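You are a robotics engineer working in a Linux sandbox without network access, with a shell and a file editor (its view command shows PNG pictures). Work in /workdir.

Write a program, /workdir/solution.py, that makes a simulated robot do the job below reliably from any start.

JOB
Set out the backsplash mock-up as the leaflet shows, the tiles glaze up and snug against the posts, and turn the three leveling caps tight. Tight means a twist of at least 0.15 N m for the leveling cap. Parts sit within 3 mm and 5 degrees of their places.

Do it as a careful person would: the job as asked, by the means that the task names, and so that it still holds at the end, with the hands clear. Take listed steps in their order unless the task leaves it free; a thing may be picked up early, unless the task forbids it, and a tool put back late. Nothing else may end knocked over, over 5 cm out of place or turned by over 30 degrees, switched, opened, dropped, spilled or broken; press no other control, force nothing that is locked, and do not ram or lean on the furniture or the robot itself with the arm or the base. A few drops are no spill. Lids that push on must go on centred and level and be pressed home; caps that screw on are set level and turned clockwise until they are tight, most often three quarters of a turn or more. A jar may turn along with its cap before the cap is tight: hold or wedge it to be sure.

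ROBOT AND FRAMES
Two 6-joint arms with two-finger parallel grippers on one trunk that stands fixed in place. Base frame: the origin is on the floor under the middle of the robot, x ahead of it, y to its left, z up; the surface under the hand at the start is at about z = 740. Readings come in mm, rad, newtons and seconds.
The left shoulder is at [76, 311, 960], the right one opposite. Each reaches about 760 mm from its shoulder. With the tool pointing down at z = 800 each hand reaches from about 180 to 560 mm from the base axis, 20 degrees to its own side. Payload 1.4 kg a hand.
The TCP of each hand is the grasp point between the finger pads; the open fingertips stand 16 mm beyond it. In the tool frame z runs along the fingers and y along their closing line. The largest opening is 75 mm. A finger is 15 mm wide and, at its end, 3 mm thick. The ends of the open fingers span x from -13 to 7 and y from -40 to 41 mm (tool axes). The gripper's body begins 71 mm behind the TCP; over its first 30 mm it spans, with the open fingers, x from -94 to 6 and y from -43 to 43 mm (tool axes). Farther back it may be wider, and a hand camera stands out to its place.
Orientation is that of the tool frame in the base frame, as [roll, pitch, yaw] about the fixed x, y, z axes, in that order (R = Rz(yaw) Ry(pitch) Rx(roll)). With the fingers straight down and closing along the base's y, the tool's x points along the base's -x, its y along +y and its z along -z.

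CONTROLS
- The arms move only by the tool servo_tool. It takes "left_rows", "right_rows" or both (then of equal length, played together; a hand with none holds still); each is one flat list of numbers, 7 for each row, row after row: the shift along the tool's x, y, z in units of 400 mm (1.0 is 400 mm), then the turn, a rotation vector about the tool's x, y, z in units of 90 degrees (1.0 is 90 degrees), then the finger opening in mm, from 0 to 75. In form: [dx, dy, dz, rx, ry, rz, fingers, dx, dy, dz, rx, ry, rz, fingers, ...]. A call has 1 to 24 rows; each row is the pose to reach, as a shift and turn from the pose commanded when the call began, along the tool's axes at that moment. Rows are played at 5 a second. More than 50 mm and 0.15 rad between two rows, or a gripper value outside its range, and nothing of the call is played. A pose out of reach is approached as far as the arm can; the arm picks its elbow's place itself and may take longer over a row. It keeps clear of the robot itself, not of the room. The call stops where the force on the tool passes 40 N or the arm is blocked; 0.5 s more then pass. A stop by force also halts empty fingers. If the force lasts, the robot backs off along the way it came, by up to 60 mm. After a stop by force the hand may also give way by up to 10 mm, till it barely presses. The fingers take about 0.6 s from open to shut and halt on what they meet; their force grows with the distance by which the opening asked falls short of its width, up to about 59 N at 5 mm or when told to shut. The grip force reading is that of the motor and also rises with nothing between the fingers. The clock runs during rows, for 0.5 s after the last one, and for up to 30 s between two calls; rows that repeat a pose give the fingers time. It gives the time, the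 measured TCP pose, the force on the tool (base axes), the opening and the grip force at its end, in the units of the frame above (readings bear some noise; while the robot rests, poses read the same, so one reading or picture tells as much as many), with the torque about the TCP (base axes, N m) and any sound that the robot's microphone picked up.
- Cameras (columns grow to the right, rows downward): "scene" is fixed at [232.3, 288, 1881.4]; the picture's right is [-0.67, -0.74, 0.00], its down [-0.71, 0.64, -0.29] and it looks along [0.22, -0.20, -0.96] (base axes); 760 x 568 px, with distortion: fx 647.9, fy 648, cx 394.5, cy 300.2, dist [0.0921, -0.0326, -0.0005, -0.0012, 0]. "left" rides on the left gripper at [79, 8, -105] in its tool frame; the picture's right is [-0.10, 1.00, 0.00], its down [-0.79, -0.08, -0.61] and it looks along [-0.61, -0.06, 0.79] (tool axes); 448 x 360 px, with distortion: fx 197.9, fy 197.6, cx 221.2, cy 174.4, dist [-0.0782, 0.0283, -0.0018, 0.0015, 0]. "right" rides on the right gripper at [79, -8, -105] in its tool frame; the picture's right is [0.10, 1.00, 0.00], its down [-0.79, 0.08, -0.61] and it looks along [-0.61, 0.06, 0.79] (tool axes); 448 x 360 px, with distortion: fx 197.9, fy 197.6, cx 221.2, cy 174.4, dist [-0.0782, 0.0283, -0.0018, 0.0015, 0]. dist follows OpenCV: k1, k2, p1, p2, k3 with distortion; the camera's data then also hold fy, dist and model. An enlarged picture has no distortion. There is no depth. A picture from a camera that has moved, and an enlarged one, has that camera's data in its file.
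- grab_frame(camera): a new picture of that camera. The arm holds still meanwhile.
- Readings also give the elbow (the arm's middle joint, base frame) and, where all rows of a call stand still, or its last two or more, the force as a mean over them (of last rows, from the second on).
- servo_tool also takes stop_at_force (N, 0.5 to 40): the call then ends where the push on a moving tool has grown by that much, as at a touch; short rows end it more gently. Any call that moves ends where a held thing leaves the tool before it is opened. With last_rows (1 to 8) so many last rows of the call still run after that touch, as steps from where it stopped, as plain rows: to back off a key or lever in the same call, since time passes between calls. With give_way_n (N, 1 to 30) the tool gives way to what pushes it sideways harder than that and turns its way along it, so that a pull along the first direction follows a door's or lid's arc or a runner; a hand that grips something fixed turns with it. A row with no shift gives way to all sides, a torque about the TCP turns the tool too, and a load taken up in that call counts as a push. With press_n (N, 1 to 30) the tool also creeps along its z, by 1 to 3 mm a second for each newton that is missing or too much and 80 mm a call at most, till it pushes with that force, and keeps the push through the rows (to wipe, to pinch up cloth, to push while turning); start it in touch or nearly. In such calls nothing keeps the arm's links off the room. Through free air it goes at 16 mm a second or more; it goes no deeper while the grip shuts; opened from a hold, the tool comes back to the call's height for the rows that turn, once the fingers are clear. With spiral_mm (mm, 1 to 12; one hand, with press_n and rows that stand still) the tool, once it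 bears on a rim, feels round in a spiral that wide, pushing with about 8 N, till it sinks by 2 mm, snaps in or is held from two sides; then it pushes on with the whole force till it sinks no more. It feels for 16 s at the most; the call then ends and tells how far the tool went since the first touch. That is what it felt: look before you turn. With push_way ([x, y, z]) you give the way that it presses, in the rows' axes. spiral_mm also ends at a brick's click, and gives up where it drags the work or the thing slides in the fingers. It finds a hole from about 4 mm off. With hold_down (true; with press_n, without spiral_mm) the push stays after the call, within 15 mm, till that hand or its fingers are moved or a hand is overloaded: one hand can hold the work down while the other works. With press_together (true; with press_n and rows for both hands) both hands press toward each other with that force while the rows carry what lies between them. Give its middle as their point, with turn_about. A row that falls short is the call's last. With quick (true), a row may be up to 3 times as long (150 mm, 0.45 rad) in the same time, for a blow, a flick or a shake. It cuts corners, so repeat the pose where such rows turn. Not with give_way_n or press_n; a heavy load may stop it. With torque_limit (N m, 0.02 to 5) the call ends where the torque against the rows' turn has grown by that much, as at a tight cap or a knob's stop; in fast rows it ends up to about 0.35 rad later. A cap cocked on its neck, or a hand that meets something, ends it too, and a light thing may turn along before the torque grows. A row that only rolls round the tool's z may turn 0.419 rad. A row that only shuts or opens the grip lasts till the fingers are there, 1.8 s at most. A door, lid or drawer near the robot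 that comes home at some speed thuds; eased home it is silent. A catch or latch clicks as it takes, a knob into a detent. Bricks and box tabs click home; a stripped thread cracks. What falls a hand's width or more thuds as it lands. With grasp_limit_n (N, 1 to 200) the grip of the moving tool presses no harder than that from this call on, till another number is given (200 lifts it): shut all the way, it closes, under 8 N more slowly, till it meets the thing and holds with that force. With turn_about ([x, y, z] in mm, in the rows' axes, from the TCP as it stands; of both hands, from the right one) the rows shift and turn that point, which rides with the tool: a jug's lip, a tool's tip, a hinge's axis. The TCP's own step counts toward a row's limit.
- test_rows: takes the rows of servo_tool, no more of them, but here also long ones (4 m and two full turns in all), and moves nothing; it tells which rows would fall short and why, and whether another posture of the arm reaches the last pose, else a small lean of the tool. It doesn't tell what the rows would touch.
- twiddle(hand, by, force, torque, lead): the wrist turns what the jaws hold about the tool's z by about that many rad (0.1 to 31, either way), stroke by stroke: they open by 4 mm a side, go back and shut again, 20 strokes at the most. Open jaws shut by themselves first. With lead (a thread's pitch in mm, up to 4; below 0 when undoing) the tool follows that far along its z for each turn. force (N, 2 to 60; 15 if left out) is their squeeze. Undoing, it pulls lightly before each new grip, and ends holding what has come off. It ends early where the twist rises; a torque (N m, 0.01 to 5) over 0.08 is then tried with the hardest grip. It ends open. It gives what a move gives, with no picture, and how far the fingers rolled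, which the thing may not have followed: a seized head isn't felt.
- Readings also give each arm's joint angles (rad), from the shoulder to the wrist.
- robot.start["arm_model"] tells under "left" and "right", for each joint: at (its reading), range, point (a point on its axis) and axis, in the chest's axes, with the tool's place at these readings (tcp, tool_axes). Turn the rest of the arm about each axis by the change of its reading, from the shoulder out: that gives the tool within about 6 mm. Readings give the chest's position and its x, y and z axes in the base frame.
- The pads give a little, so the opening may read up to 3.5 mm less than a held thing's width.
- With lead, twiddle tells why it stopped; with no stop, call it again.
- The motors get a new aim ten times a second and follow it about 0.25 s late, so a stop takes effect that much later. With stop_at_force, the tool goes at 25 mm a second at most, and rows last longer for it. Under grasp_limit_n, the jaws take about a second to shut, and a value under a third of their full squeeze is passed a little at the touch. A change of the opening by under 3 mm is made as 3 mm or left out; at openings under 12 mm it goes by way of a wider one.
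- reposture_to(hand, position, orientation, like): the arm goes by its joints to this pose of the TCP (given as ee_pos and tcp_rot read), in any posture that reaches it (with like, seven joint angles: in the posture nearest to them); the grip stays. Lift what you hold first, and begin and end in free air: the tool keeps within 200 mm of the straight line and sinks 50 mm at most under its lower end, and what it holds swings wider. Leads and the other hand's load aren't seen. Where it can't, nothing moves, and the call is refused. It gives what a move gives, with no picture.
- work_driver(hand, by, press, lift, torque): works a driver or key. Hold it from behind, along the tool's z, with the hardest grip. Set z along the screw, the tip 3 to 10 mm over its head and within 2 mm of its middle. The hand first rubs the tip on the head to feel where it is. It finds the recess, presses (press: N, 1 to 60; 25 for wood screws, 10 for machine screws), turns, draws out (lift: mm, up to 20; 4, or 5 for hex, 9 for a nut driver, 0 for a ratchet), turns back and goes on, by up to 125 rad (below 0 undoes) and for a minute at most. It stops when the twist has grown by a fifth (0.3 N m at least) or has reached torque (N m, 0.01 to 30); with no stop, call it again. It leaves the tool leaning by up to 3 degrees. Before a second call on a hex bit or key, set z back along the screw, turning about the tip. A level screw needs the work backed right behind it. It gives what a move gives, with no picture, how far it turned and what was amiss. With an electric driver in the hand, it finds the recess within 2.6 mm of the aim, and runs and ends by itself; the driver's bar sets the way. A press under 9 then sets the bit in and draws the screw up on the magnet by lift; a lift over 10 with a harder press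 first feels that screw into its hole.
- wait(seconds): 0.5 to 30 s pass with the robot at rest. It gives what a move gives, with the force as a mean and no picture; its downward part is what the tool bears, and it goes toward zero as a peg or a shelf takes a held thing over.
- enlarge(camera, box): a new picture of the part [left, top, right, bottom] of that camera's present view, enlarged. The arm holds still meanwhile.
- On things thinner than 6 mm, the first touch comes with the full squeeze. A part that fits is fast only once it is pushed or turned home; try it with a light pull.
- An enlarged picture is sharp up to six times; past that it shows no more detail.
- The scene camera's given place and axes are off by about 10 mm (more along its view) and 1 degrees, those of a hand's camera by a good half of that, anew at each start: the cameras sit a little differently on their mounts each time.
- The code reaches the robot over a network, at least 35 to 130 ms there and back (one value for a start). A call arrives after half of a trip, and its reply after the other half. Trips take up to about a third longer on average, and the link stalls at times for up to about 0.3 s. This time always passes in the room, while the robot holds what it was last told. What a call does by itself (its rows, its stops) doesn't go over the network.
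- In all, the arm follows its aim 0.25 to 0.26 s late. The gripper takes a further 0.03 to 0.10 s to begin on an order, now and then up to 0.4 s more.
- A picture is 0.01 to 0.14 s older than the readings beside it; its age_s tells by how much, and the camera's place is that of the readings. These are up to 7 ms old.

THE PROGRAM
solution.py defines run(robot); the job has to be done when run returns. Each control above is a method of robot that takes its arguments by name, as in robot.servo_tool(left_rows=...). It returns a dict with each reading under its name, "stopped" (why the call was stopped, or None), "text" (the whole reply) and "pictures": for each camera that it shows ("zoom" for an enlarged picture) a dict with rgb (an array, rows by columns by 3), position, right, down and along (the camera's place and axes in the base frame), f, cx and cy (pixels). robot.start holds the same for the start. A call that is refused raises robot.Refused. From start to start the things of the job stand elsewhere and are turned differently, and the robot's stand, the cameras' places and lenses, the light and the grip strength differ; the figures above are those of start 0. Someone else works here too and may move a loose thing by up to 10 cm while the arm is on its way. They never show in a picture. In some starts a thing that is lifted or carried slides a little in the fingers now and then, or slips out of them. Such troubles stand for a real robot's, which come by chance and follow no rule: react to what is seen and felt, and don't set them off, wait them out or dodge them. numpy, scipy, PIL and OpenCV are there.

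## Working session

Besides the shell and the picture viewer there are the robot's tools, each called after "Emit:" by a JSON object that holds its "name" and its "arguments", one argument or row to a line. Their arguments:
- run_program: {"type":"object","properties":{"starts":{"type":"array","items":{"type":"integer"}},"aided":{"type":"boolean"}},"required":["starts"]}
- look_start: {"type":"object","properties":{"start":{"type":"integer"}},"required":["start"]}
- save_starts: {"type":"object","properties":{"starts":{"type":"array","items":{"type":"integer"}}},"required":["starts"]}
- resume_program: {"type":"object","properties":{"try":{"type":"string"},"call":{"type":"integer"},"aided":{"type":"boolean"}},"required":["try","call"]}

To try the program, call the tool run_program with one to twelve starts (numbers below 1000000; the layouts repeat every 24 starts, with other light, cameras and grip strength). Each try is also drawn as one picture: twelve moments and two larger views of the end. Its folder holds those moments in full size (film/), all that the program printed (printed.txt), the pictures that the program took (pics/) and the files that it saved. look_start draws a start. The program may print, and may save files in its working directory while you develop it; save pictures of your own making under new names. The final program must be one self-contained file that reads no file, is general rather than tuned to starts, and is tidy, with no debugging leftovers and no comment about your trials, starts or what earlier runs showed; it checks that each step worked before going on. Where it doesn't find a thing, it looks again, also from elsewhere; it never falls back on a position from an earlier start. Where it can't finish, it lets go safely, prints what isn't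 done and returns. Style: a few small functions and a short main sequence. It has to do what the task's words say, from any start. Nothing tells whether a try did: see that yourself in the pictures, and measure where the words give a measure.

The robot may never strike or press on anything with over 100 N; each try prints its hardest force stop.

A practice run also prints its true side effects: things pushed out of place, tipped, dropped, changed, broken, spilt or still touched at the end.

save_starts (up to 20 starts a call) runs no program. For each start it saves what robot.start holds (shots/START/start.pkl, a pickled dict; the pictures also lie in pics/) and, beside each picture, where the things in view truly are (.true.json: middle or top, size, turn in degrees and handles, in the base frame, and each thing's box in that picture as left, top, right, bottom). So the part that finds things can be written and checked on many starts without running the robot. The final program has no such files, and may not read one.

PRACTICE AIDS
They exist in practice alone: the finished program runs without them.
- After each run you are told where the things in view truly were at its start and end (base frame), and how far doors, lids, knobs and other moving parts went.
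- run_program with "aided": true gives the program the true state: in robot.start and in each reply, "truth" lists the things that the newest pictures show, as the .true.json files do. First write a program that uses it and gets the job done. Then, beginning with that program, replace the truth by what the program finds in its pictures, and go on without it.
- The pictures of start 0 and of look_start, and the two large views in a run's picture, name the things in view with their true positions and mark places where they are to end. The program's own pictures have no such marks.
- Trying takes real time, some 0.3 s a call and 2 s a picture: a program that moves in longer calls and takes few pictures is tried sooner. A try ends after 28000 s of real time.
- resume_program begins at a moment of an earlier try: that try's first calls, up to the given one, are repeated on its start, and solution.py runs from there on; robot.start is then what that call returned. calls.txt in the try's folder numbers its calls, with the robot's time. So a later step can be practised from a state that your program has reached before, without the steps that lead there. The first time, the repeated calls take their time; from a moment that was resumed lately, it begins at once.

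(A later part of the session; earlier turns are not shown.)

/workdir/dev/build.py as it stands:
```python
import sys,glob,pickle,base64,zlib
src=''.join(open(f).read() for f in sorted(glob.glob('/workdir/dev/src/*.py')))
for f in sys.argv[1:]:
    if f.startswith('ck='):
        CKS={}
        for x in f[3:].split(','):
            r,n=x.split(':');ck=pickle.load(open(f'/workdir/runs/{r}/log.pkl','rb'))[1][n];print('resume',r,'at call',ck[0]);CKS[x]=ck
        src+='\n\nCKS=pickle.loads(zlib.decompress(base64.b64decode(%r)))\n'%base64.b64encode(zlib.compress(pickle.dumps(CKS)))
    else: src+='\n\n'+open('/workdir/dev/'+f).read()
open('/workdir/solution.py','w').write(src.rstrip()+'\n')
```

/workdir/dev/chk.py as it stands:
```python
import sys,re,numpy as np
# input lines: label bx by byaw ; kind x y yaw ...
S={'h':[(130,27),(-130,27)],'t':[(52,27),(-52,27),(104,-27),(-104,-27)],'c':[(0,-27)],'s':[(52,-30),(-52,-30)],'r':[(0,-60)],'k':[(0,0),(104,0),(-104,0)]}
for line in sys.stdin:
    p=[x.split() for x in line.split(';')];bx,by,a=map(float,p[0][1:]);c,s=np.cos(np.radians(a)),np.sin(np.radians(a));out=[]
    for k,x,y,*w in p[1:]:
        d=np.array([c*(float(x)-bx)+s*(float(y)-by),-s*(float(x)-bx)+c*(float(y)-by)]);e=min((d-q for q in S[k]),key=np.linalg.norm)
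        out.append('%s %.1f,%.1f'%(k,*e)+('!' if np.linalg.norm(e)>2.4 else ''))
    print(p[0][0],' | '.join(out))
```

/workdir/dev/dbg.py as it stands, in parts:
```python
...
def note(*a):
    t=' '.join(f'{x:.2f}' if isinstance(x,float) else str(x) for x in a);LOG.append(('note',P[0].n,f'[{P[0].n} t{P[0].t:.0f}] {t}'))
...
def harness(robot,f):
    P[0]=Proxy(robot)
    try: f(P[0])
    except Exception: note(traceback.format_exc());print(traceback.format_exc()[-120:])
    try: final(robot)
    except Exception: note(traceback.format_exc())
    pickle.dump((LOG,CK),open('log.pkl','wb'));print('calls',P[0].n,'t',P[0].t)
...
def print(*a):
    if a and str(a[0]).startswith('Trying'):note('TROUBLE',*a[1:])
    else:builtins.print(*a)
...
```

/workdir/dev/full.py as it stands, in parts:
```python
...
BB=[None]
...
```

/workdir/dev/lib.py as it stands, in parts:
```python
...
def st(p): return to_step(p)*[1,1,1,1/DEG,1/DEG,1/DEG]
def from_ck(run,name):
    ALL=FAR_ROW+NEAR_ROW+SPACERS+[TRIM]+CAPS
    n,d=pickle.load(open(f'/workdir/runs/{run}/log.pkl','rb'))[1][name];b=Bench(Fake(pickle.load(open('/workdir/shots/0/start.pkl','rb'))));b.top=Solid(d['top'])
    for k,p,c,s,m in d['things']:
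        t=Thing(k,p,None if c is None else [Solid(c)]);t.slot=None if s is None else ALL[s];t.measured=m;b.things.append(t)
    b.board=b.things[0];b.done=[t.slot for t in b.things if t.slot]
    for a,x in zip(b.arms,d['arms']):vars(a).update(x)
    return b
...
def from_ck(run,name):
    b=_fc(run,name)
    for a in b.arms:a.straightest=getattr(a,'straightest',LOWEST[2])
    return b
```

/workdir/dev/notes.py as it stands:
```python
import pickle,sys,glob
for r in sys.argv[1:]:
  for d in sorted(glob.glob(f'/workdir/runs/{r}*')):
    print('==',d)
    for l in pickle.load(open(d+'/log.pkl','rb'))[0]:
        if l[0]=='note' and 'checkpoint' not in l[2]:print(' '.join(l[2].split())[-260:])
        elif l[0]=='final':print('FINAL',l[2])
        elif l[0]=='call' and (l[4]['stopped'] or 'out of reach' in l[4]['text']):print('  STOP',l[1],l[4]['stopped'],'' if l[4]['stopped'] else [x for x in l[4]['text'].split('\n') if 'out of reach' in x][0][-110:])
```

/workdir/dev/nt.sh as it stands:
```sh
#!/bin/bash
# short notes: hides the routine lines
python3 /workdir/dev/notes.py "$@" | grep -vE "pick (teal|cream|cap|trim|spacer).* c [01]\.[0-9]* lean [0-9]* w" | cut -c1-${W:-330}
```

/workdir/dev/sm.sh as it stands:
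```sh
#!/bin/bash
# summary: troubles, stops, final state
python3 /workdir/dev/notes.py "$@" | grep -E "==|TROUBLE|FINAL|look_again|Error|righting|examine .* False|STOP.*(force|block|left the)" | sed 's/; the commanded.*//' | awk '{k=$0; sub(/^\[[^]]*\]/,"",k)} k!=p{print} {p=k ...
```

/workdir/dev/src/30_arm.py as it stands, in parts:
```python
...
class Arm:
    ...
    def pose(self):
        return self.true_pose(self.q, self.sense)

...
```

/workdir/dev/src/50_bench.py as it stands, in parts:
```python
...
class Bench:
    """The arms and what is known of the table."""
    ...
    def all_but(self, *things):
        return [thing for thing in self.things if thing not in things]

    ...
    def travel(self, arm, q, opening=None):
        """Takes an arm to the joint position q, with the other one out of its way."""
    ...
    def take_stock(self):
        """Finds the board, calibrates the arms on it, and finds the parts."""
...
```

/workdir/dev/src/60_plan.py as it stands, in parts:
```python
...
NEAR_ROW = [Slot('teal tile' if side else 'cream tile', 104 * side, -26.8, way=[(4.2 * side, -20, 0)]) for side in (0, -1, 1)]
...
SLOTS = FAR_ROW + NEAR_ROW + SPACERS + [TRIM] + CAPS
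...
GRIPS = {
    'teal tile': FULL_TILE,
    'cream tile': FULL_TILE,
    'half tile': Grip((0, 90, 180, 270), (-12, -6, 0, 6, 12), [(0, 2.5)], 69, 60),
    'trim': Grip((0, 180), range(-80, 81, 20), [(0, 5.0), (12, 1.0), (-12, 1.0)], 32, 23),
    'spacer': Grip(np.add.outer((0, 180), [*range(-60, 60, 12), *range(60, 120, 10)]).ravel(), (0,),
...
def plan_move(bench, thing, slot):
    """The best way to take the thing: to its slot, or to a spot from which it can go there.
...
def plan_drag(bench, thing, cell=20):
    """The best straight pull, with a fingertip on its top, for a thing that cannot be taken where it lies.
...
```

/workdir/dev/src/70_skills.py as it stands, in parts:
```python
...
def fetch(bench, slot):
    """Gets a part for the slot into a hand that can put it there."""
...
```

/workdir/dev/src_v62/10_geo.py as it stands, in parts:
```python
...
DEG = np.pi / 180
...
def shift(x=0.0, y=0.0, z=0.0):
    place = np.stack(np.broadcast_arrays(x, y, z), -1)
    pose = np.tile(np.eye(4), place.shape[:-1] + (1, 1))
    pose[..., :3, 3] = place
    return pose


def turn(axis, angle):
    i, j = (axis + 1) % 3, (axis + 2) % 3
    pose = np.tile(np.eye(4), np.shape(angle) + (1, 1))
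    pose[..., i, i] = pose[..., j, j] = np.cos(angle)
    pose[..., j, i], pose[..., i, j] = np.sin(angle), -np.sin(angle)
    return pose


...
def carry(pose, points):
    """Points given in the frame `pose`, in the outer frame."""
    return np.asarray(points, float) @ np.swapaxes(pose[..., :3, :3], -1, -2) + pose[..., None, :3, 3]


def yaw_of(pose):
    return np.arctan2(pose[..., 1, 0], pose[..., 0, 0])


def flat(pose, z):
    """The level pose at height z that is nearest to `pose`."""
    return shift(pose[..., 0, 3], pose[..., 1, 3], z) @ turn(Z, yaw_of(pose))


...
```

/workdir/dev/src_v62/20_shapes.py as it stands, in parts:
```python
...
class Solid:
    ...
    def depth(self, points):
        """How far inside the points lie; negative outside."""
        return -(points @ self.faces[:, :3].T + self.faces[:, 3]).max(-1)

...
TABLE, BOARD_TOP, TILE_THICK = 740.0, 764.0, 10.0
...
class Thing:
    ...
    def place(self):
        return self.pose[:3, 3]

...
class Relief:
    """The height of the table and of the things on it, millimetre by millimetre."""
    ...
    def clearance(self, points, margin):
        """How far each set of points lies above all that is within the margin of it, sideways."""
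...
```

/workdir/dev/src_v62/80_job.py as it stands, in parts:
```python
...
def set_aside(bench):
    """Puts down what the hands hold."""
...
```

```bash
cd /workdir/dev; cat > t86.py <<'E'
from lib import *
import time
def ideal(b,t,slot,verbose=False):
    for k in range(10):
        p=plan_move(b,t,slot)
        if np.isfinite(p.cost): return k
        p=plan_drag(b,t)
        if verbose:print('  drag',round(p.cost,2),None if p.spot is None else (p.arm.side,p.spot[:2,3],st(t.pose@p.grasp)))
        if not np.isfinite(p.cost): return None
        t.pose=p.spot
    return None
if __name__=='__main__':
    b=from_ck('058_start130','stock')
    t=min((t for t in b.things if t.kind=='teal tile'),key=lambda t:norm(t.place[:2]-(242,531)))
    print(b.top.corners[::2,:2].round())
    for x,y,a in((209,477,-75),(209,477,15),(209,477,-30),(190,440,-75),(180,400,10)):
        t.pose=shift(x,y,740)@turn(Z,a*DEG);t0=time.time();print(x,y,a,'depth',b.top.depth(carry(t.pose,t.points)).min(),ideal(b,t,NEAR_ROW[2],True),time.time()-t0)
E
python3 t86.py; grep -n "def body_gap" -A14 src/*.py; grep -n "^def read_map" -A40 src/42_map.py
```

```text
[[ 152. -568.]
 [ 674. -560.]
 [ 846. -550.]
 [ 848.  694.]
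 [ 778.  730.]
 [ 380.  728.]
 [ 328.  716.]
 [ 150.  574.]]
  drag 1.87 ('left', array([219.  , 494.32]), array([216.95, 498.72, 766.23, 155.27, -82.99,  -1.08]))
209 477 -75 depth 21.814000268235333 1 1.407968521118164
209 477 15 depth 4.0827528871655545 0 0.5574052333831787
209 477 -30 depth 3.0344931512677817 0 0.6171634197235107
  drag inf None
190 440 -75 depth 2.7492512682353265 None 0.6227214336395264
  drag 4.51 ('left', array([306.88, 459.17]), array([ 221.41,  390.56,  766.55, -110.16, -137.09,   14.39]))
180 400 10 depth -23.858559867666088 1 0.7575061321258545
src/30_arm.py:88:def body_gap(tools):
src/30_arm.py-89-    """How far the hand stays from the robot's own stand."""
src/30_arm.py-90-    points = carry(tools, HAND_CORNERS)
src/30_arm.py-91-    return np.max([points[..., 0] - 175, np.abs(points[..., 1]) - 540, points[..., 2] - 1020], 0).min(-1)
src/30_arm.py-92-
src/30_arm.py-93-
src/30_arm.py-94-class Arm:
src/30_arm.py-95-    """One arm: its readings, the model of its errors, and its moves."""
src/30_arm.py-96-
src/30_arm.py-97-    def __init__(self, robot, side):
src/30_arm.py-98-        self.robot, self.side = robot, side
src/30_arm.py-99-        self.outward = 1 if side == 'left' else -1
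src/30_arm.py-100-        self.base = shift(60, 300 * self.outward, 960)
src/30_arm.py-101-        self.lens = turn(Z, 5.6 * DEG * self.outward) @ shift(79.6, 0, -105) @ turn(Z, 90 * DEG) @ turn(X, -37.75 * DEG)
src/30_arm.py-102-        self.parked = np.array([0.9 * self.outward, -0.2, 0.23, 1.3, 0, 0])
132:def read_map(views):
133-    """The table top, and the things on it."""
134-    red, yellow, bright = mosaic(views, TABLE)
135-    brown = (np.abs(red) < 0.11) & (np.abs(yellow) < 0.16) & (bright < 0.4)
136-    top = prism(max(patches(brown, 15), key=cv2.contourArea), 0, 2000)
137-    leaflets = [Thing('leaflet', np.eye(4), [prism(patch, TABLE, TABLE + 300)])
138-                for patch in patches((red + yellow < -0.2) | (red + yellow > 0.25), 11)
139-                if patch[:, 0].max() > 800 and patch[:, 0].min() > 600 and np.ptp(patch[:, 1]) > 150]
140-    return top, leaflets + [thing for thing in spot_things(views, TABLE, leaflets) if top.depth(thing.place) > 10]
```

```bash
cd /workdir/runs/063_start154; ls . film | head -40; ls pics | head -5; ls pics | wc -l
```

```text
.:
calls.txt
film
film.png
pics
printed.txt
solution.py

film:
00_0s.png
01_34s.png
02_71s.png
03_131s.png
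04_198s.png
05_285s.png
06_396s.png
07_552s.png
08_725s.png
09_892s.png
10_1045s.png
11_1165s.png
000_left.json
000_left.png
000_right.json
000_right.png
000_scene.json
432
```

```bash
cd /workdir/dev; cat full.py; cat > t87.py <<'E'
from t86 import *
import os
rng=np.random.default_rng(int(sys.argv[1]))
runs=sorted(os.path.basename(os.path.dirname(f)) for f in glob.glob('/workdir/runs/06[2]*/log.pkl')+glob.glob('/workdir/runs/058*/log.pkl'))
t00=time.time();n=0;bad=0;drags=0
while time.time()-t00<float(sys.argv[2]):
    r=runs[rng.integers(len(runs))]
    try:b=from_ck(r,'stock')
    except KeyError:continue
    C=[t for t in b.things if t.kind in GRIPS];t=C[rng.integers(len(C))];was=t.place.copy()
    a=rng.uniform(0,2*np.pi);d=rng.uniform(40,100)
    t.pose=shift(d*np.cos(a),d*np.sin(a))@flat(t.pose,TABLE)@turn(Z,rng.uniform(-30,30)*DEG)
    pts=carry(t.pose,t.points);pts[:,2]=TABLE+4
    if b.top.depth(pts).min()<5 or Relief(b.all_but(t)).clearance(pts[None],1)[0]<=0:continue
    S=[s for s in SLOTS if s.kind==t.kind];slot=S[rng.integers(len(S))];p0=t.pose
    try:k=ideal(b,t,slot)
    except Trouble as e:k=str(e)
    n+=1;drags+=k!=0
    if k is None or isinstance(k,str) or k>2:bad+=k is None;print(r,t.kind,was[:2].round(),'->',p0[:2,3].round(),round(yaw_of(p0)/DEG),'end',t.place[:2].round(),k,'depth',round(b.top.depth(pts).min()),flush=True)
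print('n',n,'bad',bad,'with drags',drags)
E
nohup python3 t87.py 1 500 > sweep1.txt 2>&1 &
python3 build.py dbg.py full.py
```

```text
_fill=fill
def fill(b,slot,*a):
    BB[0]=b
    if len(CK)==0:note(''.join(t.kind[:2] for t in b.things));checkpoint(b,'stock')
    r=_fill(b,slot,*a)
    if r:checkpoint(b,str(ALL.index(slot)))
    else:note('TROUBLE review')
    return r
BB=[None]
def tc(b,t):
    C=min([x for x in P[0].truth or [] if 'cap' in x['name']],key=lambda x:norm(np.array(x['centre'][:2])-t.place[:2]),default=None)
    return () if not C else ('true',C['foot_top_z'][0]-774,C['yaw'],C['tilt'])
_hc=height_of_cap;HS=[]
def height_of_cap(b,a,c):
    h=_hc(b,a,c);HS.append('%.1f'%h+('/%d'%tc(b,c)[1] if tc(b,c) else ''));return h
_bt=bears_twist
def bears_twist(*a):
    r=_bt(*a);HS.append('T' if r else 'f');return r
_ti=tighten
def tighten(b,c):
    try:return _ti(b,c)
    finally:note('tighten',' '.join(HS),*tc(b,c));HS.clear()
STEPS[-1]=(CAPS,start_cap,tighten)
traced('plan_turning',lambda r,*a:(float(r.cost),r.arm.side,len(r.grasp),'lean',round(np.degrees(np.arccos(-r.grasp[0,2,2])))))
_run=run
def run(robot): harness(robot,_run)
```

Emit:
{"name": "run_program", "arguments": {
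  "starts": [154]
}}

```text
start 154: the program ran to its end; ended at 2013 s after 954 calls; force stops 0; side effects: none; picture: runs/064_start154/film.png
truly, at the start (base frame, mm): tile mock-up board middle [490.0, 67.0, 769.0], turned -86.0 degrees; cream half tile middle [558.0, -303.0, 745.0], turned -12.0 degrees; teal subway tile middle [263.0, 313.0, 745.0], turned 67.0 degrees; teal subway tile middle [531.0, 530.0, 745.0], turned 90.0 degrees; cream half tile middle [459.0, -288.0, 745.0], turned -105.0 degrees; teal subway tile middle [640.0, 420.0, 745.0], turned 48.0 degrees; cream subway tile middle [467.0, 392.0, 745.0], turned -73.0 degrees; teal subway tile middle [242.0, 531.0, 745.0], turned -76.0 degrees; joint spacer middle [262.0, -175.0, 752.0], turned 74.0 degrees; joint spacer middle [721.0, -322.0, 752.0], turned 0.0 degrees; edge trim middle [632.0, 18.0, 745.0], turned -84.0 degrees; leveling cap middle [335.0, -44.0, 757.0], turned -132.0 degrees; leveling cap middle [385.0, -198.0, 757.0], turned 158.0 degrees; leveling cap middle [347.0, -313.0, 757.0], turned -55.0 degrees
truly, at the end (base frame, mm): tile mock-up board middle [489.0, 68.0, 769.0], turned -86.0 degrees; cream half tile middle [525.0, -60.0, 769.0], turned 94.0 degrees; teal subway tile middle [454.0, 170.0, 769.0], turned -86.0 degrees; teal subway tile middle [520.0, 18.0, 769.0], turned -86.0 degrees; cream half tile middle [506.0, 199.0, 769.0], turned 94.0 degrees; teal subway tile middle [470.0, -37.0, 769.0], turned -85.0 degrees; cream subway tile middle [462.0, 66.0, 769.0], turned 94.0 degrees; teal subway tile middle [512.0, 122.0, 769.0], turned 95.0 degrees; joint spacer middle [462.0, 14.0, 778.0], turned 95.0 degrees; joint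 spacer middle [455.0, 118.0, 778.0], turned 94.0 degrees; edge trim middle [429.0, 64.0, 769.0], turned -86.0 degrees; leveling cap middle [489.0, 68.0, 791.0], turned 17.0 degrees; leveling cap middle [481.0, 172.0, 791.0], turned 176.0 degrees; leveling cap middle [497.0, -36.0, 791.0], turned 84.0 degrees
calls 953 t 2013.2
```

```bash
cd /workdir/dev; cat sweep1.txt; W=150 ./sm.sh 064; ./nt.sh 064_start154 | grep -n -i -E "drag|TROUBLE|examine|look" | cut -c1-200; python3 chk.py <<'E'
154 489 68 -86;h 525 -60;t 454 170;t 520 18;h 506 199;t 470 -37;c 462 66;t 512 122;s 462 14;s 455 118;r 429 64
E
```

```text
062_start122 spacer [ 251. -290.] -> [ 206. -352.] 152 end [ 206. -352.] None depth 43
058_start107 half tile [ 716. -560.] -> [ 793. -577.] 53 end [ 793. -577.] None depth 21
062_start143 trim [628.  -4.] -> [680. -11.] 94 end [640.  58.] 3 depth 150
062_start122 spacer [ 251. -290.] -> [ 209. -326.] 156 end [ 209. -326.] None depth 47
062_start122 spacer [ 251. -290.] -> [ 173. -330.] -180 end [ 173. -330.] None depth 13
062_start122 spacer [ 722. -491.] -> [ 763. -539.] -167 end [ 763. -539.] None depth 73
062_start159 trim [678. -59.] -> [ 653. -112.] 103 end [ 655. -316.] 3 depth 148
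058_start107 half tile [ 716. -560.] -> [ 740. -635.] -1 end [ 740. -635.] None depth 55
062_start110 cap [ 290. -173.] -> [ 202. -196.] 28 end [ 202. -196.] None depth 34
062_start143 half tile [ 713. -441.] -> [ 748. -420.] 47 end [ 681. -451.] 3 depth 65
058_start128 half tile [ 706. -260.] -> [ 683. -180.] 174 end [ 573. -289.] 8 depth 138
058_start107 trim [657. -84.] -> [723. -64.] 93 end [620. 131.] 7 depth 107
058_start135 trim [679. -60.] -> [651. -27.] 86 end [ 666. -220.] None depth 177
062_start113 cap [ 272. -250.] -> [ 198. -317.] -151 end [ 198. -317.] None depth 25
062_start122 spacer [ 722. -491.] -> [ 814. -529.] 173 end [ 814. -529.] None depth 23
062_start122 spacer [ 251. -290.] -> [ 202. -348.] -177 end [ 202. -348.] None depth 42
062_start122 spacer [ 251. -290.] -> [ 177. -264.] 162 end [ 177. -264.] None depth 14
058_start114 half tile [ 719. -460.] -> [ 703. -410.] 130 end [ 623. -584.] 8 depth 110
058_start133 cap [ 239. -250.] -> [ 189. -234.] -176 end [ 189. -234.] None depth 21
n 673 bad 13 with drags 75
== /workdir/runs/064_start154
7:[148 t288] drag teal tile l to [513.4 23. ] got [510.9 23.9]
29:[365 t675] examine spacer True [ 720.9 -313.8] vs exp [2.2 7.1 1.7]
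154 h 0.2,-0.0 | t -0.2,-0.8 | t 0.0,0.4 | h 0.5,-0.9 | t -0.6,0.7 | c 0.1,-0.1 | t -0.3,-0.3 | s -0.0,-0.7 | s -0.2,-0.4 | r -0.2,-0.1
```

View /workdir/runs/064_start154/film.png

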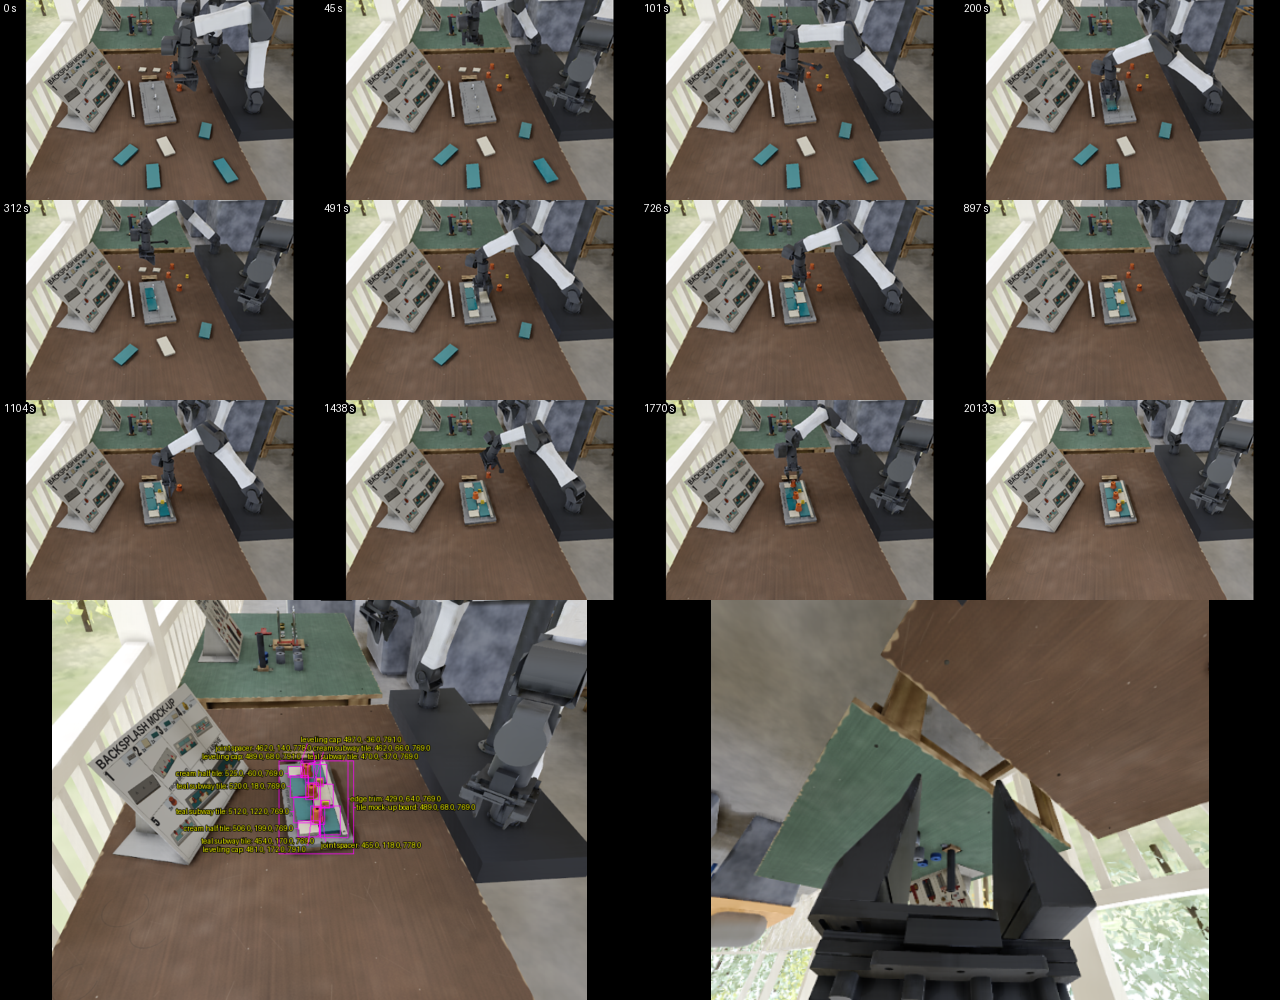

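```bash
cd /workdir/dev; cat > p22.py <<'E'
LIMIT[0]=184+420
def go(robot):
    b=Bench(robot);BB[0]=b;CK['x']=(0,0)
    b.take_stock()
    t=min((t for t in b.things if t.kind=='teal tile'),key=lambda t:norm(t.place[:2]-(209,477)));note('tile',t.place,b.top.corners[::2,:2].round().tolist())
    _lo=b.loose
    b.loose=lambda kind:[min(_lo(kind),key=lambda t:norm(t.place[:2]-(209,477)))]
    for _ in range(3):
        try:
            plan=fetch(b,NEAR_ROW[2]);note('fetched',plan.thing.place);break
        except Trouble as e:note('TROUBLE',e)
    set_aside(b)
    for a in b.arms:b.travel(a,a.parked)
def run(robot): harness(robot,go)
E
python3 build.py dbg.py full.py p22.py
```

```text
(no output)
```

Emit:
{"name": "resume_program", "arguments": {
  "try": "063_start154",
  "call": 92
}}

```text
start 154: the program ran to its end; ended at 387 s after 110 calls; force stops 0; side effects: none; picture: runs/065_start154/film.png
truly, at the start (base frame, mm): tile mock-up board middle [490.0, 67.0, 769.0], turned -86.0 degrees; cream half tile middle [558.0, -303.0, 745.0], turned -12.0 degrees; teal subway tile middle [263.0, 313.0, 745.0], turned 67.0 degrees; teal subway tile middle [531.0, 530.0, 745.0], turned 90.0 degrees; cream half tile middle [459.0, -288.0, 745.0], turned -105.0 degrees; teal subway tile middle [640.0, 420.0, 745.0], turned 48.0 degrees; cream subway tile middle [467.0, 392.0, 745.0], turned -73.0 degrees; teal subway tile middle [242.0, 531.0, 745.0], turned -76.0 degrees; joint spacer middle [262.0, -175.0, 752.0], turned 74.0 degrees; joint spacer middle [721.0, -322.0, 752.0], turned 0.0 degrees; edge trim middle [632.0, 18.0, 745.0], turned -84.0 degrees; leveling cap middle [335.0, -44.0, 757.0], turned -132.0 degrees; leveling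 cap middle [385.0, -198.0, 757.0], turned 158.0 degrees; leveling cap middle [347.0, -313.0, 757.0], turned -55.0 degrees
truly, at the end (base frame, mm): tile mock-up board middle [490.0, 67.0, 769.0], turned -86.0 degrees; cream half tile middle [558.0, -303.0, 745.0], turned -12.0 degrees; teal subway tile middle [263.0, 313.0, 745.0], turned 67.0 degrees; teal subway tile middle [531.0, 530.0, 745.0], turned 90.0 degrees; cream half tile middle [459.0, -288.0, 745.0], turned -105.0 degrees; teal subway tile middle [640.0, 420.0, 745.0], turned 48.0 degrees; cream subway tile middle [467.0, 392.0, 745.0], turned -73.0 degrees; teal subway tile middle [301.0, 474.0, 745.0], turned -121.0 degrees; joint spacer middle [262.0, -175.0, 752.0], turned 74.0 degrees; joint spacer middle [721.0, -322.0, 752.0], turned 0.0 degrees; edge trim middle [632.0, 18.0, 745.0], turned -84.0 degrees; leveling cap middle [335.0, -44.0, 757.0], turned -132.0 degrees; leveling cap middle [385.0, -198.0, 757.0], turned 158.0 degrees; leveling cap middle [347.0, -313.0, 757.0], turned -55.0 degrees
calls 109 t 386.8
```

```bash
cd /workdir/dev; ./nt.sh 065_start154 | cut -c1-220
```

```text
== /workdir/runs/065_start154
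[74 t316] tile [197.9 480.9 740. ] [[156.0, -568.0], [674.0, -560.0], [834.0, -552.0], [848.0, -538.0], [848.0, 712.0], [810.0, 732.0], [378.0, 732.0], [338.0, 726.0], [150.0, 588.0], [150.0, -564.0]]
[92 t355] drag teal tile l to [235. 494.2] got [243.2 498.6]
[94 t360] examine teal tile True [236.8 502.3] vs exp [ 5.3 5.1 -23.2]
[100 t370] fetched [237.2 502.2 743.7]
```

View /workdir/runs/065_start154/film.png

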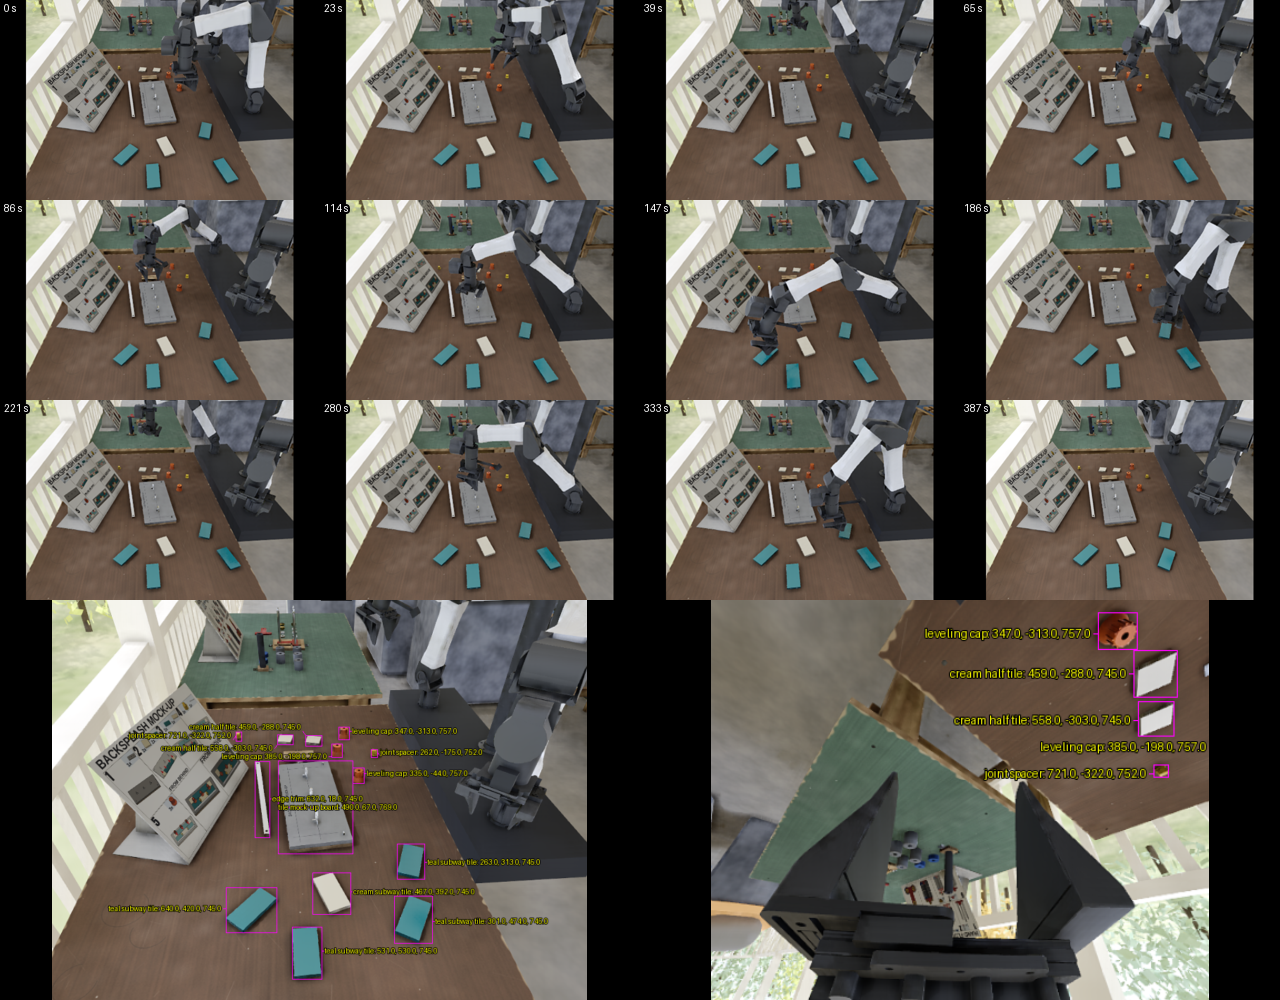

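```bash
cd /workdir/dev; cp -r src src_v66; python3 build.py; cp ../solution.py clean_v66.py; diff clean_v62.py ../solution.py; python3 -m py_compile ../solution.py && echo compiled; grep -n -E "pickle|open\(|truth|note\(|imwrite|\.save" ../solution.py; wc -l ../solution.py; for s in 145 146 148 156 134 183 136 137 139 141 142 167; do ls -d ../runs/*_start$s 2>/dev/null; done
```

```text
1316a1317,1321
> def inland(top, points):
>     """How far each set of points keeps within the part of the table that is well away from its edges and from the robot."""
>     return np.minimum(top.depth(points).min(-1) - 20, points[..., X].min(-1) - 235)
> 
> 
1318c1323,1326
<     """How near the thing comes to others in each pose on the table: 0 with room for the hand, endless with none."""
---
>     """How near the thing comes to others in each pose on the table: 0 with room for the hand, endless with none.
> 
>     Near an edge it may only be on its way inwards.
>     """
1321,1322c1329,1331
<     fine = (relief.clearance(points, 1) > 0) & (top.depth(points).min(1) > 20) & (points[..., 0].min(1) > 235)
<     return np.where(fine, 2 * (relief.clearance(points, 12) < 0) + (relief.clearance(points, 28) < 0), np.inf)
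---
>     room, now = inland(top, points), inland(top, carry(thing.pose, thing.points))
>     fine = (relief.clearance(points, 1) > 0) & (room > min(now - 1, 0))
>     return np.where(fine, 2 * (relief.clearance(points, 12) < 0) + (relief.clearance(points, 28) < 0) + (room < 0), np.inf)
compiled
2064 ../solution.py
```

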